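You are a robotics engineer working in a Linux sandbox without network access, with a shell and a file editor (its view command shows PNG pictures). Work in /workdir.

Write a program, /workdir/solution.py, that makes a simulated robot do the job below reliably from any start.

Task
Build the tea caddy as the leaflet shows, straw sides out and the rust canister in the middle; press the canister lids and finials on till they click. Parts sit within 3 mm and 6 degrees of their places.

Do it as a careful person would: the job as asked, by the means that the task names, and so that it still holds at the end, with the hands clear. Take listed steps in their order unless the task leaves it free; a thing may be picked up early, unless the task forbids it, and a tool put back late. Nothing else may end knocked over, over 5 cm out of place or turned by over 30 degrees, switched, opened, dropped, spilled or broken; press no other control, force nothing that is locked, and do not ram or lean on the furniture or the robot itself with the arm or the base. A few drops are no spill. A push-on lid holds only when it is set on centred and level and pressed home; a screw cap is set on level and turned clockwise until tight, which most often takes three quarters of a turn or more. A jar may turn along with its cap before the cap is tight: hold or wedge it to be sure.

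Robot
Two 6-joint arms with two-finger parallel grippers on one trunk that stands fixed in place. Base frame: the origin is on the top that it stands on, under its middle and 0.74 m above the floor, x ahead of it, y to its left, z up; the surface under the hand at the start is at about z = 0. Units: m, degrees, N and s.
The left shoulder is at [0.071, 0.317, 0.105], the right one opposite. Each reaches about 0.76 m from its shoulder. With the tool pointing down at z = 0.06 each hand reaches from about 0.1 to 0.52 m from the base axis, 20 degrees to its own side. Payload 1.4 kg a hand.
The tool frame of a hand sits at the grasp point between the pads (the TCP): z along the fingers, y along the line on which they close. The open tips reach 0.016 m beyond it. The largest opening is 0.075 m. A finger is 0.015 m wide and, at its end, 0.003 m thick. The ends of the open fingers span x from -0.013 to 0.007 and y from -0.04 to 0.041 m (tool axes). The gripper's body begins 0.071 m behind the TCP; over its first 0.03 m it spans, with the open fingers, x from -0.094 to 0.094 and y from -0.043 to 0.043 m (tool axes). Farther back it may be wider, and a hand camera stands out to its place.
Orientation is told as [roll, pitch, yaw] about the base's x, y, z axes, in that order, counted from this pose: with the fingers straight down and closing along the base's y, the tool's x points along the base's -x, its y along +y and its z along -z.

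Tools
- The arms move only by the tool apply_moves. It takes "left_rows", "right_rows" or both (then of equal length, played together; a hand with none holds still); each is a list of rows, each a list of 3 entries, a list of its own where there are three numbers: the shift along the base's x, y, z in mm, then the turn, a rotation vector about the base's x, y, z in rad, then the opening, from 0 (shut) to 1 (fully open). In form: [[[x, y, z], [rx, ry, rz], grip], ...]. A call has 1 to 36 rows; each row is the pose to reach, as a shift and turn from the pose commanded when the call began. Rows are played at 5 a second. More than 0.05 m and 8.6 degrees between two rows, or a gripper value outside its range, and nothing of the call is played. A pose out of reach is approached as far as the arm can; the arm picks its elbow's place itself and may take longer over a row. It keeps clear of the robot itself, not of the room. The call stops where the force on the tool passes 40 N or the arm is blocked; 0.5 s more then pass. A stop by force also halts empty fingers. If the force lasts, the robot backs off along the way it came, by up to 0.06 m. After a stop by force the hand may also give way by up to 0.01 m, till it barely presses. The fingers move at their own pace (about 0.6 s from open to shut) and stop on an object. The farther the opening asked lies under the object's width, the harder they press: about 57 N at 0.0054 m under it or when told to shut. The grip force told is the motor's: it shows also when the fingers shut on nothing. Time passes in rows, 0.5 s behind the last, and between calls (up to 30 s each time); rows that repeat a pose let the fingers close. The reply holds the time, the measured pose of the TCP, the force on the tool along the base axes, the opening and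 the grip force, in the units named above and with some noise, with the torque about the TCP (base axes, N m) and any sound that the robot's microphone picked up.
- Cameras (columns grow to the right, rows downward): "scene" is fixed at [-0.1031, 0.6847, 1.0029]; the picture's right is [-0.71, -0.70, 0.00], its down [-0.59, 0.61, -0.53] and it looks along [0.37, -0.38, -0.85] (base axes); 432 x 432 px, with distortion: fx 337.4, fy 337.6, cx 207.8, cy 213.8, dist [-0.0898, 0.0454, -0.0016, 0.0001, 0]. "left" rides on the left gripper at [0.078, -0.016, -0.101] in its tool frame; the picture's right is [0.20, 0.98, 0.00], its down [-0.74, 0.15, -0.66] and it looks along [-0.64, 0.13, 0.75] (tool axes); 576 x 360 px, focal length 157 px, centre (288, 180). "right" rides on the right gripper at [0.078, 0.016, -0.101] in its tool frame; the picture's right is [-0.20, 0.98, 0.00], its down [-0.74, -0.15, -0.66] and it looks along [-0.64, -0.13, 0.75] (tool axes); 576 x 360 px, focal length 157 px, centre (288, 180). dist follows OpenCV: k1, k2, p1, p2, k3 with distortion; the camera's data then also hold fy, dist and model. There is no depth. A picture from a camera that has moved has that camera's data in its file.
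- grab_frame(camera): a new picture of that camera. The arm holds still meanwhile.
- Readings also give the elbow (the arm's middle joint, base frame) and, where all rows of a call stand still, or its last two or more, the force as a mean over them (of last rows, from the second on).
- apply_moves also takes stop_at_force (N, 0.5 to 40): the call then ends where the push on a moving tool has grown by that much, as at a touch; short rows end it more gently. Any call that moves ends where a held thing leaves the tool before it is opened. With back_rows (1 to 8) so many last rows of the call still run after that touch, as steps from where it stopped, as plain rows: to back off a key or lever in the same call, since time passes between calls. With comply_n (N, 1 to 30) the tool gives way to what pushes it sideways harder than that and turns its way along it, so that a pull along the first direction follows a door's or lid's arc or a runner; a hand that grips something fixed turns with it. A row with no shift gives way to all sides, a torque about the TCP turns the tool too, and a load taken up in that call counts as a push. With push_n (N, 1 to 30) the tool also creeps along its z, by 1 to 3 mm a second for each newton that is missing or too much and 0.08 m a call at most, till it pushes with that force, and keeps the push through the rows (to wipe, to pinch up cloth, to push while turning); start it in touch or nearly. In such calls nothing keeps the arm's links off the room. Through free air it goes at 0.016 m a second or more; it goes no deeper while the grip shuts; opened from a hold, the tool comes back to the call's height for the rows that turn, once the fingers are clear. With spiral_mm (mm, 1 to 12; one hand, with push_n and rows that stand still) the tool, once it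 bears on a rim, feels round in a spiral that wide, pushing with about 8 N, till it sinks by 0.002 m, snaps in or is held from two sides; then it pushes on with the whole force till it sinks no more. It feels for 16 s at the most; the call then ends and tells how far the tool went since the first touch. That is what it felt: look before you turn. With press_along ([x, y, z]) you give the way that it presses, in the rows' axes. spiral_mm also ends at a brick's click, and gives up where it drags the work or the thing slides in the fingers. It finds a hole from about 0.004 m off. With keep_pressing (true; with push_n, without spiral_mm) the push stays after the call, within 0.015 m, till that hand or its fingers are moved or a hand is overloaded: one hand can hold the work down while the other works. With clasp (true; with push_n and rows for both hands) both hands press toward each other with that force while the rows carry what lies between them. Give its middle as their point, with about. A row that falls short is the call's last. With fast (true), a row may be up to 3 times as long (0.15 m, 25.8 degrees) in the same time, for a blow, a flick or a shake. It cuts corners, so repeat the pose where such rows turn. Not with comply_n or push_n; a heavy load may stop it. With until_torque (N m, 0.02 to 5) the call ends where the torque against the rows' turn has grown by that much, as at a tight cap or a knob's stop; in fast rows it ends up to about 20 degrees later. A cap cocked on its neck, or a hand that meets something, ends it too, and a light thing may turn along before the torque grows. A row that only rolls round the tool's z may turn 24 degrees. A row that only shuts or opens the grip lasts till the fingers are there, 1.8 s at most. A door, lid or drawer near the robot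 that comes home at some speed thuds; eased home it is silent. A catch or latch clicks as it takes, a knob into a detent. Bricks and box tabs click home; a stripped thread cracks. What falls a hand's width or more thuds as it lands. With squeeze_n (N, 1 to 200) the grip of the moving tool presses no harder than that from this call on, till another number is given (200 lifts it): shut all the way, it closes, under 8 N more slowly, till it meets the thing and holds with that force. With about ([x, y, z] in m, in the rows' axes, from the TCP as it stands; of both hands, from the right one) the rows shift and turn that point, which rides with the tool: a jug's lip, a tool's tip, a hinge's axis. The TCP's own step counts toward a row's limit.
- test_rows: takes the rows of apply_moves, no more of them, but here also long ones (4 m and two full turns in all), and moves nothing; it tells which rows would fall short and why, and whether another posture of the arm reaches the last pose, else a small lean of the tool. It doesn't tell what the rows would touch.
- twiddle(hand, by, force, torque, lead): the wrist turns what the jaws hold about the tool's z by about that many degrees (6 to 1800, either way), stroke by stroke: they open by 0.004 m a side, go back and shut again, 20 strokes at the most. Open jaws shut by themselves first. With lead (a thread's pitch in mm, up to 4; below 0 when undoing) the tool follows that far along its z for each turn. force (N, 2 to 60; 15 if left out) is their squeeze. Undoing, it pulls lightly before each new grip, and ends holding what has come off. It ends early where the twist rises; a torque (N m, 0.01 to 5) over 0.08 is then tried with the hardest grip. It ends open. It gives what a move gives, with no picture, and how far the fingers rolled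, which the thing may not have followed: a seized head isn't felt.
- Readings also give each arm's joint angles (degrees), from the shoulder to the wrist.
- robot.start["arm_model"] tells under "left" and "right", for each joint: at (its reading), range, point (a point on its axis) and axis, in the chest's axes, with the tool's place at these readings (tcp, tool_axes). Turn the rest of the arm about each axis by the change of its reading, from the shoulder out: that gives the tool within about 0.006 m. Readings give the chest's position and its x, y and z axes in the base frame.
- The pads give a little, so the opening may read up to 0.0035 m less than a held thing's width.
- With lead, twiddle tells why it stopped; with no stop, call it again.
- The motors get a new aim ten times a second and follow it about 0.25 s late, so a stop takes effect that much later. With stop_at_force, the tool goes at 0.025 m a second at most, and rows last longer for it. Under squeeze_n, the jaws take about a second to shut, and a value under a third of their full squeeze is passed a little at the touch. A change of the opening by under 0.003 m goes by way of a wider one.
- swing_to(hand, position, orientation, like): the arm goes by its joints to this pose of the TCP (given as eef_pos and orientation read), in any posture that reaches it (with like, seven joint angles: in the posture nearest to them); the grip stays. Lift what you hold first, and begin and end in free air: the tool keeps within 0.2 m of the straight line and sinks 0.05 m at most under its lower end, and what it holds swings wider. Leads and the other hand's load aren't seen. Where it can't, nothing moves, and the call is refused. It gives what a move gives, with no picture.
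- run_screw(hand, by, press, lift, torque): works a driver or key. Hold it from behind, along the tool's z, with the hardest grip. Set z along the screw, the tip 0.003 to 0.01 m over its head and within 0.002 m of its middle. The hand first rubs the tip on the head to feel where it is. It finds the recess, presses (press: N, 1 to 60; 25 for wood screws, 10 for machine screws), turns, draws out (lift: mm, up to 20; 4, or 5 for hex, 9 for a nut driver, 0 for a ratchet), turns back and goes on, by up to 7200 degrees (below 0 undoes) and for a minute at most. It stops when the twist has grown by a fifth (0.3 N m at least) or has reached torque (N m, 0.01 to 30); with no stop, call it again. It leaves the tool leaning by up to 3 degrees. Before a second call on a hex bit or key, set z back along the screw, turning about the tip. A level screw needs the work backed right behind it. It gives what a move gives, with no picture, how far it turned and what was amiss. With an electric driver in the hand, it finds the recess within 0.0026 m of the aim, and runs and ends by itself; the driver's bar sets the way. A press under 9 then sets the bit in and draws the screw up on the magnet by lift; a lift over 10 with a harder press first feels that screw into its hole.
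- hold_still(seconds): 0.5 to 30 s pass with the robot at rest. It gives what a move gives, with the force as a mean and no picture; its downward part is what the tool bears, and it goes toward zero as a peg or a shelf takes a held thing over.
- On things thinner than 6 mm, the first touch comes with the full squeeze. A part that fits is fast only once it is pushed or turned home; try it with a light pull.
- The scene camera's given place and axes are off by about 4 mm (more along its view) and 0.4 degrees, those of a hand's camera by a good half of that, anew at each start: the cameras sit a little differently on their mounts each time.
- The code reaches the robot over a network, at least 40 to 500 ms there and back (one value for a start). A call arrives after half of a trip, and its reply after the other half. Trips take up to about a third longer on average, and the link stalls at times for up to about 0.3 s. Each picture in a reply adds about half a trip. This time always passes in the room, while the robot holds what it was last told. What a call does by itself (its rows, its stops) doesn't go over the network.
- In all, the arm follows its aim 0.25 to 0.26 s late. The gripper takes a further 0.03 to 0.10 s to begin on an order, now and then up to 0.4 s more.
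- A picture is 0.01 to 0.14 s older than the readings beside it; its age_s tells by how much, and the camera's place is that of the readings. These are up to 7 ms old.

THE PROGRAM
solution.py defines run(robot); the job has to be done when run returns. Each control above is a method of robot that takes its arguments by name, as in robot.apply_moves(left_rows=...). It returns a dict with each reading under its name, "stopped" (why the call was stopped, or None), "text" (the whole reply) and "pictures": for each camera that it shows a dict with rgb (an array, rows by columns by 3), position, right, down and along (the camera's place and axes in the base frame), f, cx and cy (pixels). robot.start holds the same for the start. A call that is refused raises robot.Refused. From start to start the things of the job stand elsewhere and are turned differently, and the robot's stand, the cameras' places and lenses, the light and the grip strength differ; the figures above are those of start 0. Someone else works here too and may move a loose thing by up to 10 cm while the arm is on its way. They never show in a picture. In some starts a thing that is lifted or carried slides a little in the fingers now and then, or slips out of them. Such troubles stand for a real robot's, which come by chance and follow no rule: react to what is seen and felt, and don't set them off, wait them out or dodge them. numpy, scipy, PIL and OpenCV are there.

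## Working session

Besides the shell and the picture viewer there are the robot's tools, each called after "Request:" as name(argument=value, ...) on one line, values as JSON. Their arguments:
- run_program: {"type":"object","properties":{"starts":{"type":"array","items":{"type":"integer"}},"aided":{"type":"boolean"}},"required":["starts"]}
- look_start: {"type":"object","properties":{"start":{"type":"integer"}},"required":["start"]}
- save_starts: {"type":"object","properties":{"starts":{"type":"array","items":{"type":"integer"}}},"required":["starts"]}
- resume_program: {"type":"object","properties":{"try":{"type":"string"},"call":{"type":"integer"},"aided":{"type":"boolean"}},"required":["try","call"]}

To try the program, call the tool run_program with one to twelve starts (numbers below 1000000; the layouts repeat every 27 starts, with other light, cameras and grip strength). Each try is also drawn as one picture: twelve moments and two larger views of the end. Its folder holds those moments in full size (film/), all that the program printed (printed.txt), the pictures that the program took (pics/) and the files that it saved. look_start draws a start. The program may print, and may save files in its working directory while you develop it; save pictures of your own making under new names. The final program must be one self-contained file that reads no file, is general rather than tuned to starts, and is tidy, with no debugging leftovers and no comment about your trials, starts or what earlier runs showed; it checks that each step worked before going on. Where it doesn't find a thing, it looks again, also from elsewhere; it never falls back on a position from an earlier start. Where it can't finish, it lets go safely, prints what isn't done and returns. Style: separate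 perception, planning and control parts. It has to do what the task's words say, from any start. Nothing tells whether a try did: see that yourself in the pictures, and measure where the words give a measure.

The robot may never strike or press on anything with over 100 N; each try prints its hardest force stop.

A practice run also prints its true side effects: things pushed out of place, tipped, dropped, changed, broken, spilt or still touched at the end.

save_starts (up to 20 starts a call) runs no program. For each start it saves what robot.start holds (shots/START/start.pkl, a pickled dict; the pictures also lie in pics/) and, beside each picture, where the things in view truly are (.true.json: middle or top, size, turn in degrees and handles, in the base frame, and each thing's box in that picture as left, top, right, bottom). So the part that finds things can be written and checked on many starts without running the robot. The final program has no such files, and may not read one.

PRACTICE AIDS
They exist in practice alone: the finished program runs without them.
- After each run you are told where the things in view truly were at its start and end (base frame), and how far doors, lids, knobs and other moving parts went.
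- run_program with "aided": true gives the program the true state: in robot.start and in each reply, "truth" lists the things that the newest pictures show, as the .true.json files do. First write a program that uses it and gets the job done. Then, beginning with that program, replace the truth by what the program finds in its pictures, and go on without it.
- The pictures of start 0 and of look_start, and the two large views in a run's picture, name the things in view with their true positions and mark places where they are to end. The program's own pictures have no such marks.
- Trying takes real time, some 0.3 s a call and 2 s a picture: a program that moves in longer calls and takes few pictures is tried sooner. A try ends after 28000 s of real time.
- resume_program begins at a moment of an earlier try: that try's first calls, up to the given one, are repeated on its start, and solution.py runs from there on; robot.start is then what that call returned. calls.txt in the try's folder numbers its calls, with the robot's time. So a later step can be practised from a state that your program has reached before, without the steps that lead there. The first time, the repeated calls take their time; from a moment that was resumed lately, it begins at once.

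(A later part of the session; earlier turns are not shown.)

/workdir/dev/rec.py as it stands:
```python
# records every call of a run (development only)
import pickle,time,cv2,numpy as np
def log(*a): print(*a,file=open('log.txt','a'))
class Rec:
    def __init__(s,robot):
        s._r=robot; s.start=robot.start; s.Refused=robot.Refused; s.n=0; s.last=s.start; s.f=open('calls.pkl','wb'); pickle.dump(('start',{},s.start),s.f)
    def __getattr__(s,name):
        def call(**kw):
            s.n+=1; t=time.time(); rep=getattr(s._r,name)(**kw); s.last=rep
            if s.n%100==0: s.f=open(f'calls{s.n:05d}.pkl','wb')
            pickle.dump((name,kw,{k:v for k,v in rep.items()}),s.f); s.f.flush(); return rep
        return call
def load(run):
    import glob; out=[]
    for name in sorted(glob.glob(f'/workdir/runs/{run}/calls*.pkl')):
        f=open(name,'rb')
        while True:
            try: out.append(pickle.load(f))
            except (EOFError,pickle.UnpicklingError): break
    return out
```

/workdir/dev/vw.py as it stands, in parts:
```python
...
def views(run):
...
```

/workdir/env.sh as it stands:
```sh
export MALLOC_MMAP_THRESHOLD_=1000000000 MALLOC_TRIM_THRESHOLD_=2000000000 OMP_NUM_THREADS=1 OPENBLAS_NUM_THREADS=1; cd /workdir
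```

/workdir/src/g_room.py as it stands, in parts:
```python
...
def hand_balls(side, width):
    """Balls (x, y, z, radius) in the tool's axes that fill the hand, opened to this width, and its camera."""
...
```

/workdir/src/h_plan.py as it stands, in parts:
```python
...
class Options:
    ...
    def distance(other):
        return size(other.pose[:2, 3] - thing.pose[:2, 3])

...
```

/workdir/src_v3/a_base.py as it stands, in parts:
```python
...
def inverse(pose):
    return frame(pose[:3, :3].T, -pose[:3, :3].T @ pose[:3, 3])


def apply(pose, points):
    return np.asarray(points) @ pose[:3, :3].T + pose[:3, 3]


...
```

```bash
cd /workdir; cat src/d_see.py src/f_find.py; cat dev/ov.py dev/pv.py dev/pj.py dev/vw.py dev/calls.py dev/lg.sh dev/st.py
```

```text
# =============================================================================
# Perception: pictures, and how well a shape's edges lie on them
# =============================================================================

def sample(image, pixels):
    flat = pixels.reshape(len(pixels), -1, 2).astype(np.float32)
    values = cv2.remap(image, flat[..., 0], flat[..., 1], cv2.INTER_LINEAR, borderMode=cv2.BORDER_REPLICATE)
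    return values.reshape(pixels.shape[:-1] + image.shape[2:])


def tint_of(rgb):
    """Red against blue and green against both, whatever the brightness; and the brightness, weighed less."""
    red, green, blue = np.moveaxis(rgb, -1, 0)
    warm, leafy, total = red - blue, 2 * green - red - blue, red + green + blue + 12
    scale = np.hypot(warm, leafy) + 0.25 * total
    return np.stack([warm / scale, leafy / scale, 0.2 * np.log(total)], -1)


class Picture:
    """A hand camera's picture, balanced so that the table is grey, with that hand's reading."""

    def __init__(self, shot, hand):
        self.hand, self.reading, self.agreement = hand, hand.reading, 0
        self.focal, self.middle = shot["f"], np.array([shot["cx"], shot["cy"]]) - 0.5
        rgb = shot["rgb"].astype(np.float32)
        pixels = rgb[::4, ::4].reshape(-1, 3)
        shares = pixels / (pixels.sum(1, keepdims=True) + 1e-6)
        shares, grey = shares[(pixels.sum(1) > 150) & (pixels.max(1) < 235)], hand.grey
        for width in (0.09, 0.05, 0.025, 0.015):
            close = shares[np.linalg.norm(shares - grey, axis=1) < width]
            grey = np.median(close, axis=0) if len(close) > 300 else grey
        self.grey, self.image = grey, rgb / (3 * grey).astype(np.float32)
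        self.tint = tint_of(self.image)
        self.extent = np.array(rgb.shape[1::-1])

    def project(self, points):
        return points[..., :2] / np.maximum(points[..., 2:], 1e-3) * self.focal + self.middle

    def rays(self, pixels):
        return unit(np.concatenate([(pixels - self.middle) / self.focal, np.ones(pixels.shape[:-1] + (1,))], -1))

    def shows(self, points, border=3):
        pixels = self.project(points)
        return (points[..., 2] > 0.02) & (pixels > border).all(-1) & (pixels < self.extent - 1 - border).all(-1)

    def owners(self, placed, stride):
        """For every so manyth pixel, which of the (pose, shape) pairs the camera should see there; -1 for none."""
        grid = np.stack(np.meshgrid(*(np.arange(0, n, stride) for n in self.extent)), -1)
        rays = self.rays(grid).reshape(-1, 3) @ self.camera[:3, :3].T
        return cast(self.camera[:3, 3], rays, placed)[3].reshape(grid.shape[:2])

    def repeats(self, earlier, region):
        """Whether the pattern inside a region lies just where it lay in an earlier picture."""
        rows, columns = np.nonzero(cv2.erode(region.astype(np.uint8), np.ones((5, 5)), borderValue=0))
        old, new = (np.dstack(np.gradient(cv2.GaussianBlur(p.tint, (0, 0), 1.2), axis=(0, 1))) for p in (earlier, self))
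        still, *shifted = (unit(old[rows, columns].ravel()) @ unit(new[rows + i, columns + j].ravel())
                           for i, j in itertools.product((0, -2, 2), repeat=2))
        return still > max(0.5, max(shifted) + 0.06)

    def likeness(self, stuffs):
        """How much each pixel looks like one of these stuffs, from 0 to 1."""
        depth = np.linalg.norm(self.tint[..., :2], axis=-1)
        if PAPER in stuffs:
            light = self.image.mean(-1)
            table = np.median(light[(depth < 0.1) & (light > 70)])
            return np.clip((light - table) / (min(1.6 * table, 245) - table) * 3 - 1.5, 0, 1)
        nearest = (self.tint[..., :2] @ unit(TINTS[list(stuffs), :2]).T.astype(np.float32)).max(-1) / (depth + 1e-6)
        return np.clip((depth - 0.12) / 0.1, 0, 1) * np.clip((nearest - 0.88) / 0.08, 0, 1)


class Outline:
    """Points on the edges of one thing that a camera should see, with the stuff on either side."""
    NOISE = 0.4

    def __init__(self, picture, camera, placed, index, spacing=2.5):
        pose, shape = placed[index]
        view = inverse(camera) @ pose
        eye = inverse(view)[:3, 3]
        edges = [(*edge, np.full(len(edge[0]), number)) for number, solid in enumerate(shape.solids) if solid.traced
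                 for edge in solid.edges(eye, spacing * max(size(solid.centre - eye), 0.1) / picture.focal)]
        points, tangents, solids = (np.concatenate(column) for column in zip(*edges))
        spots = apply(view, points)
        pixels = picture.project(spots)
        runs = picture.project(apply(view, points + 1e-4 * tangents)) - pixels
        keep = picture.shows(spots) & (np.linalg.norm(runs, axis=1) * spots[:, 2] > 2.5e-5 * picture.focal)
        points, solids, spots, pixels, runs = (a[keep] for a in (points, solids, spots, pixels, runs))
        normals = unit(runs[:, ::-1] * (-1, 1))
        rays = picture.rays(np.concatenate([pixels + k * normals for k in (0, -0.8, 0.8)])) @ camera[:3, :3].T
        depth, stuff, facing, owner = (a.reshape(3, len(points), *a.shape[1:]) for a in cast(camera[:3, 3], rays, placed))
        reach, own = np.linalg.norm(spots, axis=1), owner[1:] == index
        keep = (depth[0] > reach - 1.2 * MM) & own.any(0) & (own | (depth[1:] > reach - 2 * MM)).all(0)
        keep &= (stuff[1] != stuff[2]) | ((facing[1] * facing[2]).sum(1) < 0.7) | (abs(depth[1] - depth[2]) > 6 * MM)
        self.picture, self.points, self.normals, self.solids = picture, points[keep], normals[keep], solids[keep]
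        self.stuffs, self.outward = stuff[1:, keep], (own[0] * 1.0 - own[1])[keep]
        self.change = TINTS[self.stuffs[1]] - TINTS[self.stuffs[0]]
        self.bold = np.linalg.norm(self.change, axis=1) > 0.15

    def __len__(self):
        return len(self.points)

    def slopes(self, view):
        """How far each point moves across its edge, in pixels, for a step in the thing's own axes."""
        spots = apply(view, self.points)
        pull = np.c_[self.normals, -(self.normals * spots[:, :2]).sum(1) / spots[:, 2]]
        pull = pull * (self.picture.focal / spots[:, 2:]) @ view[:3, :3]
        return np.c_[pull, np.cross(self.points, pull)]

    def match(self, view, reach):
        """Looks across each edge for a step of the right colours: how far off it lies, and how clear it is."""
        picture, normals = self.picture, self.normals[:, None]
        span = np.ceil(np.max(reach)) + 2.5
        offsets = np.arange(-span, span + 0.1, 0.5)
        line = picture.project(apply(view, self.points))[:, None] + offsets[:, None] * normals
        colours = sum(sample(picture.image, line + k * normals[..., ::-1] * (1, -1)) for k in (-1, 0, 1)) / 3
        steps = colours[:, 2:] - colours[:, :-2]
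        strength = np.sqrt(steps.mean(-1) ** 2 + 3 * steps.var(-1))
        before, here, after, offsets = strength[:, 2:-4], strength[:, 3:-3], strength[:, 4:-2], offsets[4:-4]
        tints = tint_of(colours)
        change, wanted = tints[:, 8:] - tints[:, :-8], self.change[:, None]
        fits = np.where(self.bold[:, None],
                        np.clip(2 * (change * wanted).sum(-1) / ((wanted ** 2).sum(-1) + 1e-6), 0, 1),
                        0.7 * np.clip(1.3 - 3 * np.linalg.norm(change[..., :2], axis=-1), 0, 1))
        far = offsets / np.reshape(reach, (-1, 1))
        score = (here >= before) * (here > after) * here / (here + 8) * fits * np.exp(-far ** 2 / 2) * (abs(far) < 1.2)
        best = np.arange(len(score)), score.argmax(1)
        a, b, c = before[best], here[best], after[best]
        clear = score[best] * (score[best] > 0.12)
        return (offsets[best[1]] + 0.25 * (a - c) / np.minimum(a - 2 * b + c, -1e-6)) * (clear > 0), clear

    def contrast(self, views, width):
        """For many views at once: how well the colours on both sides of the edges agree, from 0 to about 1."""
        chosen = np.flatnonzero(self.bold)
        chosen = chosen[::1 + len(chosen) // 120]
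        spots = self.points[chosen] @ views[:, :3, :3].transpose(0, 2, 1) + views[:, None, :3, 3]
        pixels, side, wanted = self.picture.project(spots), width * self.normals[chosen], self.change[chosen]
        change = sample(self.picture.tint, pixels + side) - sample(self.picture.tint, pixels - side)
        square = (wanted ** 2).sum(1)
        astray = abs(change[..., 0] * wanted[:, 1] - change[..., 1] * wanted[:, 0]) / square
        return (np.clip((change * wanted).sum(-1) / square, -0.5, 0.8) - np.clip(astray - 0.2, 0, 0.4)).mean(1) / 0.8

    def blur(self, view, doubt):
        """How far off, in pixels, the edges may be for this covariance of the thing's pose."""
        slopes = self.slopes(view)
        return float(np.sqrt(np.percentile((slopes @ doubt * slopes).sum(1), 80)))

    def fit(self, view, doubt, step, reaches, glare):
        """Draws the outline onto the picture, where the thing may look larger or smaller by `glare` pixels all round.

        Gives the step, the information gained and the share of edges met.
        """
        for reach in reaches:
            now = view @ stepped(step)
            offsets, clear = self.match(now, reach)
            slopes = np.c_[self.slopes(now), self.outward]
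            misses, offsets = offsets, offsets + slopes[:, :6] @ step
            for tolerance in (reach, 0.5 * reach, 0.3 * reach):
                weights = clear / (1 + (misses / tolerance) ** 2) / (self.NOISE ** 2 * (1 + len(self) / 40))
                normal, pull = slopes.T @ (slopes * weights[:, None]), slopes.T @ (weights * offsets)
                swell = normal[6] / (normal[6, 6] + glare ** -2)
                information = (normal - np.outer(swell, normal[6]))[:6, :6]
                step = doubt @ np.linalg.solve(information @ doubt + np.eye(6), (pull - swell * pull[6])[:6])
                grown = pull[6] / (normal[6, 6] + glare ** -2) - swell[:6] @ step
                misses = offsets - slopes @ np.r_[step, grown]
        return step, information, float(((clear > 0.15) & (abs(misses) < 0.9))[self.bold].mean())


def covariance(pose, spread, axes=None):
    """The covariance, in a pose's own axes, of these deviations along other axes (else the base's, at the pose)."""
    slopes = np.linalg.solve(in_axes(pose), in_axes(upright(*pose[:3, 3]) if axes is None else axes))
    return slopes @ np.diag(spread ** 2) @ slopes.T


def stepped(steps):
    """The poses that steps in a thing's own axes lead to."""
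    steps = np.asarray(steps)
    poses = np.zeros(steps.shape[:-1] + (4, 4))
    poses[..., :3, :3] = Rotation.from_rotvec(steps[..., 3:]).as_matrix()
    poses[..., :3, 3], poses[..., 3, 3] = steps[..., :3], 1
    return poses


def grope(sights, doubt, blur, count=500):
    """Searches, by narrowing random draws, for the step that lays (outline, view) pairs best on their pictures."""
    draws = np.random.default_rng(0)
    root, best, spread = np.linalg.cholesky(doubt), np.zeros(6), 1.3 * np.eye(6)
    for width in np.geomspace(np.clip(blur / 2, 2, 7), 1.5, 4):
        tries = best + np.vstack([np.zeros(6), draws.normal(size=(count, 6)) @ spread.T])
        poses = stepped(tries @ root.T)
        scores = np.average([outline.contrast(view @ poses, width) for outline, view in sights], axis=0,
                            weights=[np.sqrt(outline.bold.sum()) for outline, _ in sights])
        order = np.argsort(0.002 * (tries ** 2).sum(1) - scores)
        best, around = tries[order[0]], tries[order[1:20]] - tries[order[0]]
        spread, count = np.linalg.cholesky(around.T @ around / 25 + 1e-6 * np.eye(6)), 250
    return root @ best, float(scores[order[0]])


# =============================================================================
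# Perception: finding things whose place is not known
# =============================================================================

class Search:
    """Looks for shapes in pictures, leaving out the pixels that known things account for."""

    def __init__(self, pictures, known=(), low=(-0.05, -0.45), high=(0.85, 0.9)):
        self.low, self.span = np.array(low), np.subtract(high, low)
        self.placed, self.views, self.doubtful = [], [], []
        for picture in pictures:
            grid = np.stack(np.meshgrid(*(np.arange(0.5, n, 2) for n in picture.extent)), -1)
            rays = picture.rays(grid).reshape(-1, 3) @ picture.camera[:3, :3].T
            self.views.append((picture, rays, (picture.image.sum(-1) > 43).astype(np.float32)))
            self.mask(self.views[-1], picture.own)
        self.account_for([(thing.pose, thing.shape) for thing in known])

    @staticmethod
    def mask(view, placed):
        picture, rays, free = view
        hidden = (cast(picture.camera[:3, 3], rays, placed)[3] >= 0).reshape(picture.extent[::-1] // 2).astype(np.uint8)
        hidden = cv2.resize(hidden, tuple(picture.extent), interpolation=cv2.INTER_NEAREST)
        free[cv2.dilate(hidden, np.ones((3, 3))) > 0] = 0

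    def account_for(self, placed):
        self.placed += placed
        for view in self.views:
            self.mask(view, placed)

    def plan(self, images, height, cell):
        """What the pictures agree on in a level plane, seen from above."""
        total, weight, cells = 0, 0, np.ceil(self.span / cell).astype(int)
        x, y = np.meshgrid(*(low + cell * np.arange(n, dtype=np.float32) for low, n in zip(self.low, cells)))
        plane = np.array([[cell, 0, self.low[0]], [0, cell, self.low[1]], [0, 0, height], [0, 0, 1]])
        for (picture, _, free), image in zip(self.views, images):
            lens = np.array([[picture.focal, 0, picture.middle[0]], [0, picture.focal, picture.middle[1]], [0, 0, 1]])
            warped = cv2.warpPerspective(np.dstack([image * free, free]), lens @ inverse(picture.camera)[:3] @ plane,
                                         tuple(cells), flags=cv2.INTER_LINEAR | cv2.WARP_INVERSE_MAP)
            offsets = [np.float32(c - eye) for c, eye in zip((x, y, height), picture.camera[:3, 3])]
            ahead = sum(offset * float(axis) for offset, axis in zip(offsets, picture.camera[:3, 2]))
            near = (ahead > 0.02) * 0.09 / np.maximum(sum(offset ** 2 for offset in offsets), 0.04)
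            total, weight = total + near * warped[..., 0], weight + near * warped[..., 1]
        return (total / (weight + 0.1)).astype(np.float32)

    def guesses(self, shape, rest, count, floor=0.0):
        """The poses where the shape's cross-sections best match what is seen, with their scores."""
        cell = max(0.0025, shape.radius / 40)
        images = [picture.likeness(rest.stuffs or {solid.stuff for solid in shape.solids}) for picture, _, _ in self.views]
        plans = [self.plan(images, floor + level, cell) for level in rest.levels]
        reach = int((shape.radius + size(apply(rest.pose, shape.centre)[:2])) / cell + 5)
        grid = np.stack(np.meshgrid(*[np.arange(-reach, reach + 1) * cell] * 2), -1)
        scores = np.zeros((len(rest.yaws), *plans[0].shape), np.float32)
        for score, yaw in zip(scores, rest.yaws):
            for level, plan in zip(rest.levels, plans):
                local = apply(inverse(upright(yaw=yaw) @ rest.pose), np.dstack([grid, np.full(grid.shape[:2], level)]))
                distance = np.min([solid.distance(local) for solid in shape.solids], 0) / cell
                inside, around = distance < 0.45, (distance > 1.6) & (distance < 4.4)
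                kernel = (inside / inside.sum() - around / around.sum()) / len(plans)
                score += cv2.filter2D(plan, -1, kernel.astype(np.float32), borderType=cv2.BORDER_CONSTANT)
        best, yaws, found = scores.max(0), scores.argmax(0), []
        while len(found) < count and best.max() > 0.1:
            row, column = np.unravel_index(best.argmax(), best.shape)
            place = self.low + cell * np.array([column, row])
            found.append((float(best.max()), upright(*place, floor, rest.yaws[yaws[row, column]]) @ rest.pose))
            cv2.circle(best, (int(column), int(row)), int(np.clip(0.6 * shape.radius, 0.012, 0.04) / cell), 0, -1)
        return found

    def test(self, shape, pose, spread):
        """Settles a guess on the nearest pictures. Gives how well its edges show there, and the better pose."""
        sights = []
        for picture, _, _ in sorted(self.views, key=lambda view: size(view[0].camera[:3, 3] - pose[:3, 3])):
            view = inverse(picture.camera) @ pose
            spot = apply(view, shape.centre)
            if len(sights) < 5 and picture.shows(spot, -0.9 * shape.radius / size(spot) * picture.focal):
                outline = Outline(picture, picture.camera, [(pose, shape)] + self.placed + picture.own, 0)
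                sights += [(outline, view)] if outline.bold.sum() >= 8 else []
        if len(sights) < min(2, len(self.views)):
            return 0.0, pose
        doubt = covariance(pose, spread)
        step, score = grope(sights, doubt, max(outline.blur(view, doubt) for outline, view in sights), 300)
        return score, pose @ stepped(step)

    def candidates(self, kind, rests, count, floor=0.0):
        """Tested guesses for a kind of thing, as (score, kind, pose)."""
        found, radius = [], kind.shape.radius
        for rest in rests:
            twist = min(np.diff(rest.yaws)[0] / DEG, 0.4 / radius) if len(rest.yaws) > 1 else 0.1
            for _, guess in self.guesses(kind.shape, rest, count, floor):
                score, pose = self.test(kind.shape, guess, spreads(radius / MM / 25 + 2.5, 0.5, 0.3, twist))
                found.append((score, kind, pose))
        return found

    def share_out(self, wanted):
        """Finds the wanted kinds (one entry for each thing), which compete for what is seen. Gives (kind, pose) pairs."""
        wanted, found = list(wanted), []
        for least, fallen, spare in ((0.62, False, 3), (0.55, True, 5), (0.42, True, 10)):
            tested = [candidate for kind in dict.fromkeys(wanted) for candidate in
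                      self.candidates(kind, kind.rests if fallen else kind.rests[:1], wanted.count(kind) + spare)]
            self.tested = tested
            self.doubtful = []
            for score, kind, pose in sorted(tested, key=lambda candidate: -candidate[0]):
                if kind in wanted and not overlaps(pose, kind.shape, self.placed):
                    if score < least * kind.clarity:
                        self.doubtful.append(pose[:2, 3])
                        continue
                    wanted.remove(kind)
                    found.append((kind, pose))
                    self.scores = getattr(self, "scores", []) + [score]
                    self.account_for([(pose, kind.shape)])
        return found


def piled(root, pile):
    """A kind for a thing with others riding on it. Whoever moved it is taken to have turned it by less than a right angle."""
    yaws = yaw_of(root.pose) / DEG + np.arange(-80, 81, 5)
    shape = as_one([(inverse(root.pose) @ thing.pose, thing.shape) for thing in pile])
    rests = [Rest([15], yaws)] + [Rest([63], yaws, stuffs={PAPER})] * (root.kind is RACKS)
    return Kind(root.kind.name, shape, rests[::-1], clarity=0.7)


def share_seen(pictures, things, thing, part, stuff):
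    """What share of the part of a thing that should be of one stuff has the hue of another."""
    points, found = apply(thing.pose, thing.shape.balls[:, :3]), []
    for picture in pictures:
        eye, spots = picture.camera[:3, 3], apply(inverse(picture.camera), points)
        _, stuffs, _, owner = cast(eye, unit(points - eye), [(other.pose, other.shape) for other in things] + picture.own)
        chosen = picture.shows(spots) & (stuffs == part) & (owner == things.index(thing))
        tints = sample(picture.tint, picture.project(spots))[chosen, :2]
        found += list(tints @ unit(TINTS[stuff, :2]) > 0.94 * np.hypot(np.linalg.norm(tints, axis=1), 0.04))
    return sum(found) / (len(found) + 20)


def room_around(pose, shape, placed):
    """The least distance between a shape and others."""
    points, least = apply(pose, shape.balls[:, :3]), 1.0
    for other_pose, other in placed:
        if size(apply(pose, shape.centre) - apply(other_pose, other.centre)) < shape.radius + other.radius + 0.06:
            local = apply(inverse(other_pose), points)
            least = min(least, *((solid.distance(local) - shape.balls[:, 3]).min() for solid in other.hull))
    return least


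def overlaps(pose, shape, placed):
    return room_around(pose, shape, placed) < -8 * MM


def wall_beyond(pictures, start):
    """Follows the table along the x axis of a pose to where it turns dark. Gives the pose there, or None."""
    steps = np.arange(0, 0.6, 0.005)
    points, total, count = apply(start, [[(x, y, 0) for y in np.linspace(-0.1, 0.1, 9)] for x in steps]), 0, 0
    for picture in pictures:
        spots = apply(inverse(picture.camera), points)
        rays = unit(points - picture.camera[:3, 3]).reshape(-1, 3)
        free = picture.shows(spots) & (cast(picture.camera[:3, 3], rays, picture.own)[3] < 0).reshape(len(steps), -1)
        total, count = total + (free * sample(picture.image, picture.project(spots)).mean(-1)).sum(1), count + free.sum(1)
    light = total / np.maximum(count, 1)
    lit = np.flatnonzero(light > 0.6 * np.percentile(light, 90))
    if len(lit) and (count[lit[-1]:] > 0).sum() > 8:
        return start @ upright(steps[lit[-1]])
    return None
# ov.py run n n n ... : tile overlays
from dv import *
import glob
run=sys.argv[1]; ims=[]
for a in sys.argv[2:]:
    if 'start' in a: run=a; continue
    ims.append(cv2.imread(f'/workdir/runs/{run}/ov/{int(a):04d}.jpg'))
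tile([cv2.resize(i,(520,520),interpolation=cv2.INTER_AREA) for i in ims if i is not None],3,'/workdir/v/a.png')
# pv.py run n n ... : raw pictures of calls, and the hand's path
from dv import *
from rec import load
C=load(sys.argv[1]); off=int(open(f'/workdir/runs/{sys.argv[1]}/log.txt').readline().split('/cp')[1].split('.')[0]) if 'resuming' in open(f'/workdir/runs/{sys.argv[1]}/log.txt').readline() else 0
ims=[]
for n in map(int,sys.argv[2:]):
    im=[*C[n-off][2]['pictures'].values()][0]['rgb'][::-1,::-1,::-1]; im=np.ascontiguousarray(((im/255.)**.75*255).astype(np.uint8)); cv2.putText(im,str(n),(3,14),0,.5,(0,255,255),1); ims.append(im)
tile(ims,3,'/workdir/v/a.png')
# planning-only check from a run's first checkpoint: pj.py run...
from dv import *
import tr,glob,core
core.trace=lambda *a:None
def job_of(run,n=None):
    f=sorted(glob.glob(f'/workdir/runs/{run}/cp*.pkl'),key=lambda f:int(f.split('/cp')[1][:-4]))[0] if n is None else f'/workdir/runs/{run}/cp{n}.pkl'
    job=pickle.load(open(f,'rb')); tr.refresh(job); return job
if __name__=='__main__':
  for run in sys.argv[1:]:
    job=job_of(run); sc=job.scene; out=[]; t0=time.time(); used=set(); sp1=spreads(1,1,1,1)
    for h in sc.hands.values(): h.take((PARKED[0],np.zeros(6),OPEN))
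    for name,seats in job.steps:
        seats=list(seats); o=[]
        while seats:
            things=[t for t in sc.things if t.kind in [x.kind for x in seats] and t not in used]
            m=plan(sc,things,seats,0,job.draws)
            if m is None or len(o)>12:
                o.append('FAIL[%s|%s]'%tuple(','.join('%.0f'%min(v.min() for v in O.costs.values()) for O in L) for L in ([Options.to_take(sc,t,t.pose) for t in things],[Options.to_set(sc,x) for x in seats])))
                x=seats.pop(); t=[t for t in things if t.kind is x.kind][0]; x.part=sc.put(t,x.pose,sp1); used.add(t); continue
            l1=np.degrees(np.arccos(-(m.thing.pose@m.grip)[2,2].clip(-1,1)))
            o.append(f"{m.side[0]}{l1:.0f}{'' if m.seat.on else '~' if m.thing in things else '!'}{'d'*bool(m.width==.033)}{'_'*bool(abs(m.seat.pose[2,2])<.5)}:{m.cost:.0f}")
            h=sc.hands[m.side]; tool=off_the_table(m.thing.pose@m.grip); arm=job.arms[m.side]
            room=Room(sc,h,m.width+.014); goal=h.angles_for(withdrawn(tool,Options.RISE,m.thing.pose))[0][0]; hi=room.lofted(goal,.125)
            if room.way_to(hi) is None: o.append('NOWAY1')
            h.take((hi,np.zeros(6),OPEN))
            if room.way_to(goal) is None: o.append('NOWAY2')
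            h.take((h.angles_for(withdrawn(tool,.026,m.thing.pose))[0][0],np.zeros(6),OPEN))
            sc.put(m.thing,h.pose@inverse(inverse(m.thing.pose)@tool),sp1,h); m.thing.width=m.width; sp=best_spin(sc,m.thing,m.seat)
            if sp is None: o.append('NOSPIN'); sp=np.eye(4)
            room=Room(sc,h,m.width,m.thing); t0_=m.seat.pose@sp@inverse(m.thing.local); goal=h.angles_for(raised(t0_,m.seat.hover))[0][0]; hi=room.lofted(goal,t0_[2,3]-m.seat.pose[2,3]+(.11 if m.seat.on else .06))
            if room.way_to(hi) is None: o.append('NOWAY3')
            h.take((hi,np.zeros(6),OPEN))
            if room.way_to(goal) is None: o.append('NOWAY4')
            sc.put(m.thing,m.seat.pose@sp,sp1,m.seat.base); h.take((h.angles_for(raised(t0_,.04))[0][0],np.zeros(6),OPEN))
            if m.seat.on: seats.remove(m.seat); m.seat.part=m.thing; used.add(m.thing)
        out.append(name[-7:]+' '+' '.join(o))
    print(run,len(sc.things),round(time.time()-t0),'|'.join(out).replace('|nisters',''),flush=True)
def pictures_of(run,job,n=40):
    from rec import load
    sc=job.scene; C=load(run); P=[]; last={}
    for nm,kw,rep in C[:n]:
        if nm=='apply_moves': last['left' if 'left_rows' in kw else 'right']=rep
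        if nm=='grab_frame':
            h=sc.hands[kw['camera']]; sc.follow(h,h.read(last[h.side])); p=Picture(rep['pictures'][h.side],h); sc.locate(p); P.append(p)
    return P
# recorded looks of a run with the poses believed at the time
from dv import *
import tr,core
from rec import load
core.trace=lambda *a:None
NAMES='TABLE DARK WOOD HOLE BRASS TEAL RUST GOLD PALE BOARD PAPER BACK'.split()
class FH: grey=np.full(3,1/3); reading=None
def views(run):
    C=load(run); f=open(f'/workdir/runs/{run}/views.pkl','rb'); out=[]; h=FH()
    first=open(f'/workdir/runs/{run}/log.txt').readline(); off=int(first.split('/cp')[1].split('.')[0]) if 'resuming' in first else 0
    tags={int(l.split()[0]):l.split()[1] for l in open(f'/workdir/runs/{run}/log.txt') if ' seen ' in l}
    for nm,kw,rep in C[:30]:
        if nm=='grab_frame' and kw['camera']=='left': h.grey=Picture(rep['pictures']['left'],h).grey
    greys={'left':h.grey,'right':np.full(3,1/3)}
    while True:
        try: n,side,camera,hp,w,things=pickle.load(f)
        except EOFError: break
        if n-off>=len(C): break
        h.grey=greys[side]; p=Picture(C[n-off][2]['pictures'][side],h); greys[side]=p.grey; p.camera=camera; p.n=n; p.tag=tags.get(n); p.hp=hp; p.w=w; p.side=side
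        p.things=[(tr.KINDS[k],pose,held) for k,pose,held in things]
        p.placed=[(pose,k.shape) for k,pose,_ in p.things]+[(hp,gripper(w/MM))]
        p.held=next((i for i,t in enumerate(p.things) if t[2]),None)
        yield p
def draw(p,o,pose,scale=6,half=45,label=''):
    im=np.clip((p.image[...,::-1]/255.)**0.7*255,0,255).astype(np.uint8); im=cv2.resize(im,None,fx=scale,fy=scale,interpolation=cv2.INTER_CUBIC); view=inverse(p.camera)@pose
    off,cl=o.match(view,1.5); U=p.project(apply(view,o.points))
    for uv,c,f,b in zip(U,cl,off,o.bold):
        q=((uv+.5)*scale-.5).round().astype(int); cv2.rectangle(im,tuple(q),tuple(q+1+int(b)),(0,255,0) if c>0.15 and abs(f)<.9 else (255,0,255),-1)
    u,v=U.mean(0).astype(int); u=np.clip(u,half,576-half); v=np.clip(v,half,360-half); im=np.ascontiguousarray(im[(v-half)*scale:(v+half)*scale,(u-half)*scale:(u+half)*scale][::-1,::-1]); cv2.putText(im,label,(3,14),0,.5,(0,255,255),1); return im
# calls.py run a b : one line for each call
from dv import *
from rec import load
np.set_printoptions(precision=0)
L=open(f'/workdir/runs/{sys.argv[1]}/log.txt').readline(); off=int(L.split('/cp')[1].split('.')[0]) if 'resuming' in L else 0
C=load(sys.argv[1])
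for n in range(int(sys.argv[2]),int(sys.argv[3])+1):
    nm,kw,r=C[n-off]
    if nm!='apply_moves': print(n,'look',kw['camera']); continue
    s='left' if 'left_rows' in kw else 'right'; I=lambda v,k=1:np.round(np.array(v)*k).astype(int).tolist()
    print(n,s[0],len(kw[s+'_rows']),I(r[s+'_eef_pos'],1000),I(r[s+'_orientation']),'J',I(np.array(r[s+'_joint angles'])[JOINTS]),'F',I(r[s+'_force']),'w',round(r[s+'_gripper_width']*1000,1),(r['stopped'] or '')[:70],[l for l in r['text'].split('\n') if l.startswith('heard')] or '')
# lg.sh run pattern: filtered log
sed -e 's/ | \(left\|right\) joints allow[^/]*//' -e 's/\.0, /,/g' -e 's/array//g' /workdir/runs/$1/log.txt | grep -E "${2:-.}" | cut -c1-${3:-190}
# st.py run... : one line per run: per move (kind:pecks) and troubles
import sys,re
for run in sys.argv[1:]:
    L=open(f'/workdir/runs/{run}/log.txt').read().split('\n'); out=[]; cur=None
    for l in L:
        if l.startswith('move') and "'" in l:
            k=l.split("'"); cur=[k[1][0]+'.'+k[3].split()[-1][:4]+('~' if 'relay' in l else '')+re.search(r'lean (\d+)',l).group(1),0]; out.append(cur)
        elif cur and ' stuck ' in l: cur[1]+=1
        elif re.search('TROUBLE|found|slipped|shifted|skip|halted|looking|GAVE|Error|astray|recoloured|flipped|undone',l): out.append(['['+re.sub(r'\s+',' ',l)[:110]+']',0])
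    cp=[l for l in L if l.startswith('==')]
    print(run,' '.join(a+(':%d'%b if b else '') for a,b in out),cp[-1] if cp else '','\n')
```

```bash
cd /workdir; . ./env.sh; bash dev/lg.sh 022_start65 . 230 | head -60; python dev/calls.py 022_start65 62 84 | cut -c1-330; python dev/ov.py 022_start65 $(ls runs/022_start65/ov | sed 's/.jpg//' | awk '$1>=66 && $1<=84 {print $1+0}')
```

```text
26 found 23
== checkpoint 26 t=67 cpu=42 real=135
move ('left', 'teal canister', ([441,478, -0.0]), 'to', ([324,222, 18.0]), '', 'cost 0.0 lean 0')
30 above     err [0.0 0.0 0.0 0.0 0.0 0.0] F [-2  0  0] w 54.8 seen True 0.90/0.80/1/n121
32 take      err [-0.8 -1.0  1.0 -0.1  0.3  0.3] F [-9 -3 -2] w 54.8 seen True 0.79/0.71/0/n139
34 take0     err [-2.2 -2.3 -1.3 -0.3  0.4 -0.0] F [8 4 1] w 54.8 seen True 0.63/0.45/1/n153 miss golden canister
38 gripped   err [ 0.9  0.2  1.9  0.1 -0.2 -0.1] F [-1  0  0] w 38.9
41 lifted    err [0.0 0.0 0.0 0.0 0.0 0.0] F [-3 -1 -1] w 38.9 seen True 0.72/0.43/3/n144 Sin [-0.2 -0.0 29.3] sd [0.4 0.5 0.6] pl None
43 above     err [0.0 0.0 0.0 0.0 0.0 0.0] F [2 0 0] w 38.9 seen True 0.78/0.65/1/n156 in [-0.3 -0.2 29.3] sd [0.3 0.3 0.5] pl True
46 entry     err [ 0.2  0.8  0.3  0.1 -0.3 -0.4] F [-1 -1  1] w 38.9 seen True 0.70/0.45/0/n151 in [-0.4 -0.2 29.3] sd [0.3 0.2 0.5] pl True
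50 entry2    err [ 0.4 -0.1  0.9  0.1  0.1 -0.0] F [-4  2 -3] w 38.9
51 down 2.9  err [ 0.1 -0.3 -2.8 -0.0 -0.1  0.0] F [1 0 5] w 38.9
52 press 0   err [-0.1 -0.1  0.6 -0.0 -0.1 -0.0] F [0 0 0] w 38.9
53 seated    err [ 0.0  0.4  0.6 -0.1 -0.1 -0.0] F [0 0 0] w 38.9 seen True 0.75/0.60/0/n133 in [-0.3 -0.3 29.2] sd [0.3 0.2 0.4] pl True
54 opened    err [0.0 0.0 0.0 0.0 0.0 0.0] F [-1  0 -1] w 48.1
56 left      err [0.0 0.0 0.0 0.0 0.0 0.0] F [ 0  0 -1] w 48.1 seen True 0.72/0.57/1/n134
56 off seat [-0.3  0.1  0.8 -0.7 -0.6 -0.0]
== checkpoint 56 t=145 cpu=48 real=209
move ('left', 'rust canister', ([241,759,  1.0]), 'to', ([320,269, 18.0]), '', 'cost 2.8 lean 5')
59 above     err [0.0 0.0 0.0 0.0 0.0 0.0] F [ 0 -2 -1] w 54.9 seen True 0.77/0.74/1/n109
61 take      err [ 0.4 -1.5  3.5  0.7 -0.3 -0.2] F [1 2 1] w 54.9 seen True 0.73/0.66/1/n130
64 take0     err [ 1.7  1.1  4.3  0.1 -0.1  0.1] F [2 0 2] w 54.9 seen True 0.62/0.41/3/n165
67 gripped   err [-0.1 -0.5 -2.2  0.0  0.0  0.0] F [ 0 -1  0] w 39.5
70 lifted    err [0.0 0.0 0.0 0.0 0.0 0.0] F [ 3  4 -1] w 39.5 seen True 0.65/0.47/0/n158 Sin [-1.9 -0.1 25.8] sd [0.6 0.6 0.7] pl True
72 above     err [0.0 0.0 0.0 0.0 0.0 0.0] F [1 1 1] w 39.5 seen True 0.60/0.48/0/n154 Sin [-1.9 -0.0 25.5] sd [0.3 0.5 0.6] pl True miss teal canister
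75 entry     err [ 0.6 -0.5 -0.9  0.2  0.3 -0.1] F [ 0 -1  1] w 39.5 seen True 0.62/0.41/0/n113 in [-1.9 -0.0 25.5] sd [0.2 0.4 0.6] pl True miss teal canister
75 entry2    err [ 0.6 -0.5  0.1  0.2  0.3 -0.1] F [ 0 -1  1] w 39.5 seen True 0.62/0.41/0/n113 in [-1.9 -0.0 25.5] sd [0.2 0.4 0.6] pl True miss teal canister
76 down 2.9  err [ 0.3 -0.1 -2.9 -0.4  0.2 -0.3] F [ 1 -1  4] w 39.5
77 press 0   err [ 0.0  0.2  0.3 -0.4  0.3 -0.3] F [-2 -1 -1] w 39.5
78 seated    err [ 0.1  0.2  0.3 -0.4  0.3 -0.3] F [-2 -1 -1] w 39.5 seen True 0.70/0.41/0/n105 in [-1.9 -0.0 25.5] sd [0.2 0.4 0.5] pl True miss teal canister
79 opened    err [0.0 0.0 0.0 0.0 0.0 0.0] F [-1  0 -1] w 43.0
81 left      err [0.0 0.0 0.0 0.0 0.0 0.0] F [ 1 -1 -5] w 43.0 seen False 0.25/0.14/8/n87 miss plinth,teal canister,rust canister
81 off seat [ 0.1  0.2  0.3 -0.4  0.3 -0.3]
== checkpoint 81 t=191 cpu=54 real=268
move ('left', 'golden canister', ([444,577, -0.0]), 'to', ([316,315, 18.0]), '', 'cost 0.5 lean 0')
84 shifted? golden canister False
84 shifted? golden canister False
84 bare 0.000 best 0.00
84 TROUBLE the golden canister is not where it was
GAVE UP the golden canister is nowhere to be seen
undone ['canisters', 'canister lids', 'posts', 'panels', 'collar', 'finials', 'sunburst lid']
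62 l 1 [259, 768, 75] [4, 8, -46] J [-60, 48, 49, 76, 97, -107] F [-2, -3, 0] w 54.9  
63 l 5 [257, 774, 44] [4, 8, -46] J [-60, 49, 56, 69, 97, -107] F [2, 0, 2] w 54.9  
64 look left
65 l 2 [255, 771, 36] [3, 8, -46] J [-61, 49, 57, 68, 97, -108] F [4, 6, 2] w 54.9  
66 l 2 [256, 773, 38] [4, 9, -46] J [-60, 49, 57, 68, 97, -107] F [1, 2, 0] w 54.9  
67 l 1 [255, 773, 38] [4, 9, -46] J [-61, 48, 58, 67, 97, -108] F [0, -1, 0] w 39.5  
68 l 2 [255, 771, 40] [3, 8, -46] J [-61, 48, 58, 68, 97, -108] F [0, 0, 1] w 39.5  
69 l 4 [255, 769, 59] [3, 8, -46] J [-60, 48, 54, 73, 97, -107] F [3, 4, -1] w 39.5  
70 look left
71 l 26 [333, 268, 136] [-4, 4, 93] J [-5, -3, 106, 74, 85, 88] F [1, 1, 1] w 39.5  
72 look left
73 l 19 [334, 265, 54] [-4, 5, 92] J [-5, -1, 123, 54, 85, 88] F [0, 0, 0] w 39.5  
74 l 1 [334, 266, 52] [-4, 5, 93] J [-5, 0, 123, 54, 85, 88] F [0, -1, 1] w 39.5  
75 look left
76 l 5 [334, 268, 46] [-4, 6, 93] J [-6, 0, 124, 52, 84, 87] F [1, -1, 4] w 39.5  
77 l 2 [333, 268, 46] [-4, 6, 93] J [-6, 0, 124, 52, 84, 87] F [-2, -1, -1] w 39.5  
78 look left
79 l 1 [333, 268, 46] [-4, 6, 93] J [-6, 0, 124, 52, 84, 87] F [-1, 0, -1] w 43.0  
80 l 6 [331, 267, 80] [-2, 6, 92] J [-6, -1, 117, 62, 84, 87] F [1, -1, -5] w 43.0  
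81 look left
82 l 17 [459, 573, 129] [-8, 3, 148] J [-39, 40, 51, 81, 90, 109] F [7, 5, 0] w 43.0  
83 l 1 [459, 573, 128] [-7, 3, 148] J [-39, 40, 51, 82, 90, 109] F [-1, -3, -5] w 43.2  
84 look left
```

View /workdir/v/a.png

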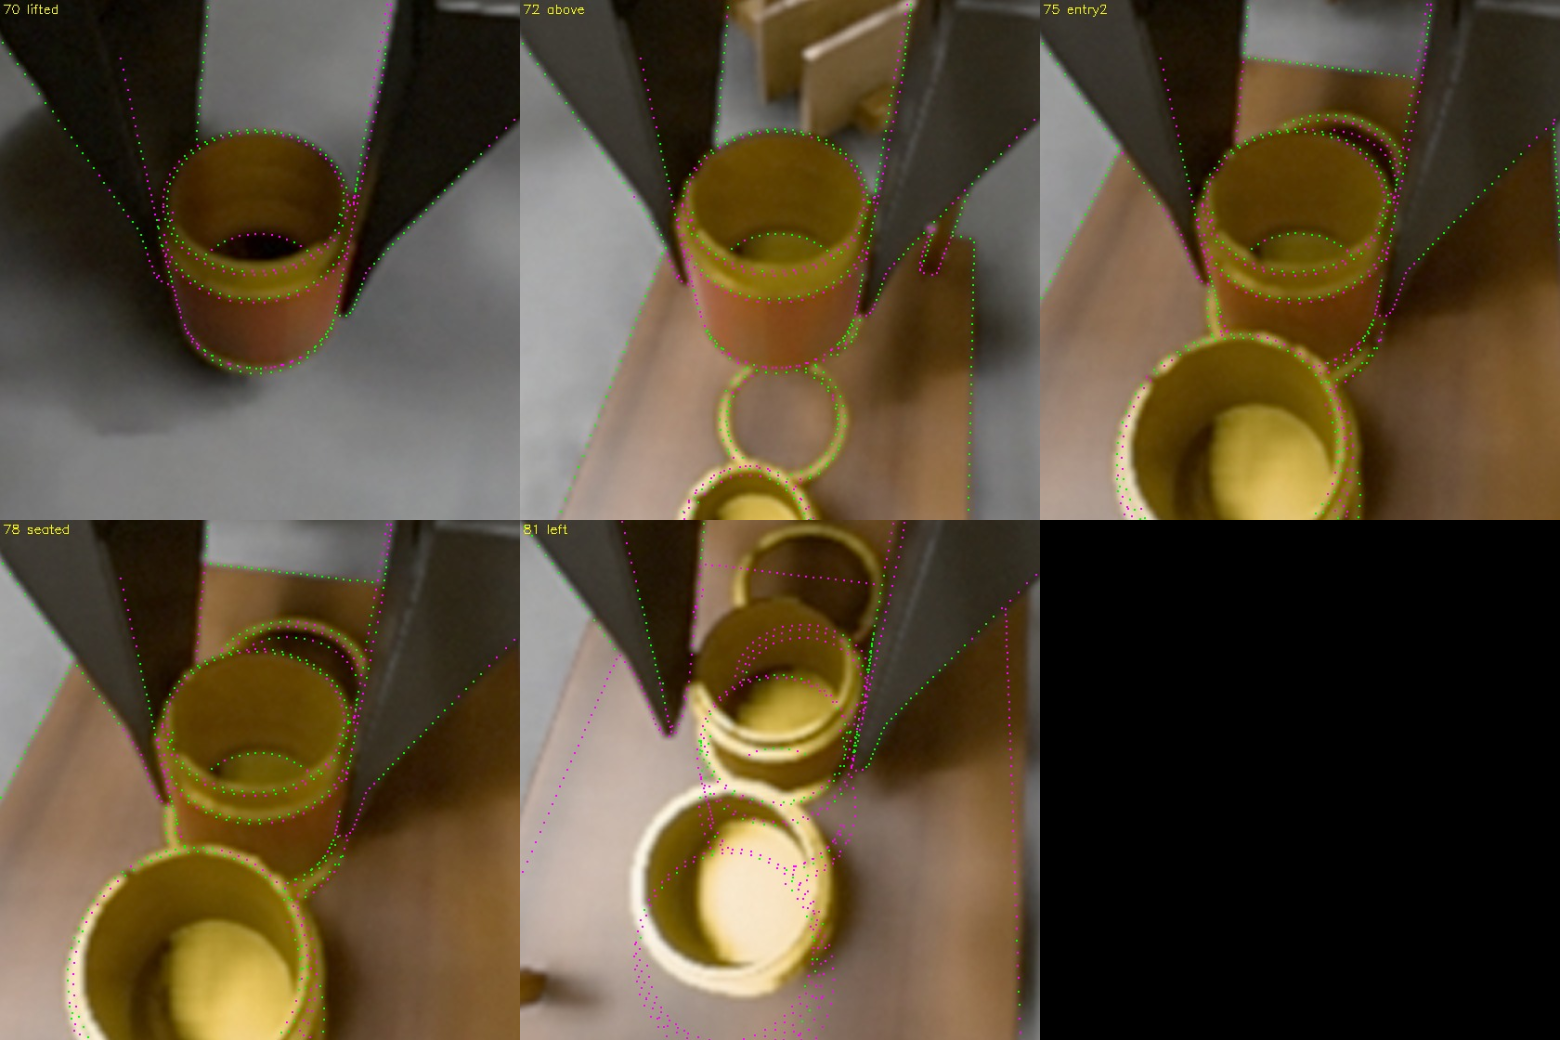

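```bash
cd /workdir; . ./env.sh; cat > dev/t1.py <<'E'
from vw import *
np.set_printoptions(precision=1,suppress=True,linewidth=200)
import sys
for run in sys.argv[1:]:
  for p in views(run):
    if p.tag=='seated' and p.held is not None and 'canister' in p.things[p.held][0].name:
        pl=[pose for k,pose,_ in p.things if k is PLINTHS][0]
        pins=apply(inverse(p.hp)@pl,np.array([(x,y,96) for x,y in RODS])*MM)/MM
        b=hand_balls(p.side,p.w+0.007+0.0015); pts=apply(inverse(pl)@p.hp,b[:,:3])
        d=np.min([s.distance(pts) for s in PLINTH.hull[2:]],0)-b[:,3]
        print(run,p.n,p.things[p.held][0].name,'pins',pins[np.argsort(np.linalg.norm(pins[:,:2]-(-40,0),axis=1))[:2]].tolist().__repr__()[:0],pins[np.argsort(np.linalg.norm(pins[:,:2]-(-40,0),axis=1))[:2]].ravel(),'clear %.1f'%(d.min()/MM),b[d.argmin()]/MM)
E
python dev/t1.py $(ls runs | grep -E '^0(1[5-9]|2[0-2])_') 2>&1 | tail -60; ls runs/022_start65/film
```

```text
Traceback (most recent call last):
  File "/workdir/dev/t1.py", line 5, in <module>
    for p in views(run):
             ~~~~~^^^^^
  File "/workdir/dev/vw.py", line 9, in views
    C=load(run); f=open(f'/workdir/runs/{run}/views.pkl','rb'); out=[]; h=FH()
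                   ~~~~^^^^^^^^^^^^^^^^^^^^^^^^^^^^^^^^^^^^^^^
FileNotFoundError: [Errno 2] No such file or directory: '/workdir/runs/015_start0/views.pkl'
00_0s.png
01_27s.png
02_42s.png
03_62s.png
04_113s.png
05_129s.png
06_154s.png
07_175s.png
08_207s.png
09_260s.png
10_298s.png
11_361s.png
```

```bash
cd /workdir; . ./env.sh; python dev/t1.py $(ls runs/*/views.pkl | cut -d/ -f2 | grep -E '^0(1[0-9]|2[0-2])_') 2>&1 | grep -E "rust|Err" | tail -60; grep -h "opened" runs/0{1,2}*/log.txt | awk '{for(i=1;i<=NF;i++) if($i=="w") print int($(i+1)+0.5)}' | sort -n | uniq -c | tr '\n' ' '; python dev/pv.py 022_start65 78 81 84
```

```text
013_start0 74 rust canister pins  [-88.5  49.5 -37.5 -88.5 -50.5 -37.4] clear 20.0 [-80.0  36.1 -78.0  22.0]
013_start1 84 rust canister pins  [-92.1  20.4 -49.3 -21.6  91.3 -48.8] clear 8.8 [-80.0  12.0 -78.0  22.0]
013_start3 74 rust canister pins  [-105.9    2.5   29.6   33.2   -3.9  -97.8] clear 12.1 [  20.0    0.0 -128.0   20.0]
013_start4 73 rust canister pins  [-107.8   -3.6  -14.0  -60.9   83.1  -31.2] clear 18.2 [  87.0  -18.0 -111.0   21.0]
019_start32 368 rust canister pins  [-35.7 -73.6 -57.1 118.2 -50.2 -94.0] clear 18.1 [-32.0 -35.7 -78.0  22.0]
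019_start32 553 rust canister pins  [-48.9 -72.4 -53.8 104.6 -48.1 -92.2] clear 15.7 [  87.0  -18.0 -111.0   21.0]
019_start32 579 rust canister pins  [-94.6 -28.0 -42.0 -68.9  68.6 -43.7] clear 16.1 [-80.0 -36.2 -78.0  22.0]
019_start45 120 rust canister pins  [ -24.3 -161.0  -53.0   72.9 -194.2 -175.7] clear 102.5 [-32.0 -35.5 -78.0  22.0]
019_start45 143 rust canister pins  [-91.7  20.7 -48.9 -21.0  91.4 -48.0] clear 9.2 [-80.0  11.9 -78.0  22.0]
019_start50 72 rust canister pins  [   2.5  131.0  -86.2   81.5  146.1 -145.5] clear 69.8 [ -8.0  36.1 -78.0  22.0]
019_start50 262 rust canister pins  [ 253.9 -192.5  -54.9  158.7 -321.0  -57.8] clear 223.6 [  87.0  -18.0 -111.0   21.0]
019_start50 287 rust canister pins  [-101.1   -3.2  -38.3  -51.3   83.4  -43.4] clear 21.8 [-80.0 -12.0 -78.0  22.0]
019_start56 88 rust canister pins  [-101.5   27.9  -23.2  -76.6  -68.7  -30.7] clear 16.6 [  87.0  -18.0 -111.0   21.0]
021_start32 73 rust canister pins  [-78.6 -49.8 -50.9 -78.6  50.2 -50.7] clear 7.1 [-80.0 -35.8 -78.0  22.0]
022_start62 73 rust canister pins  [-90.2  20.6 -51.0 -19.7  91.6 -50.0] clear 6.7 [-80.0  11.9 -78.0  22.0]
022_start64 74 rust canister pins  [-96.0  21.6 -41.6 -25.6  92.3 -48.0] clear 17.1 [-80.0  12.0 -78.0  22.0]
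022_start65 78 rust canister pins  [-72.9 -49.3 -61.0 -72.4  50.7 -60.6] clear -1.8 [-80.0 -36.0 -78.0  22.0]
022_start72 124 rust canister pins  [ -39.6 -156.0  -62.5   58.9 -190.0 -183.9] clear 95.7 [-32.0 -35.6 -78.0  22.0]
022_start72 146 rust canister pins  [-93.2  21.6 -50.6 -22.3  92.1 -50.4] clear 8.2 [-80.0  11.9 -78.0  22.0]
     33 12       1 13       9 21      19 22       5 27      44 31       3 32       6 33       1 40       1 43      12 47      61 48      63 49       3 50 
```

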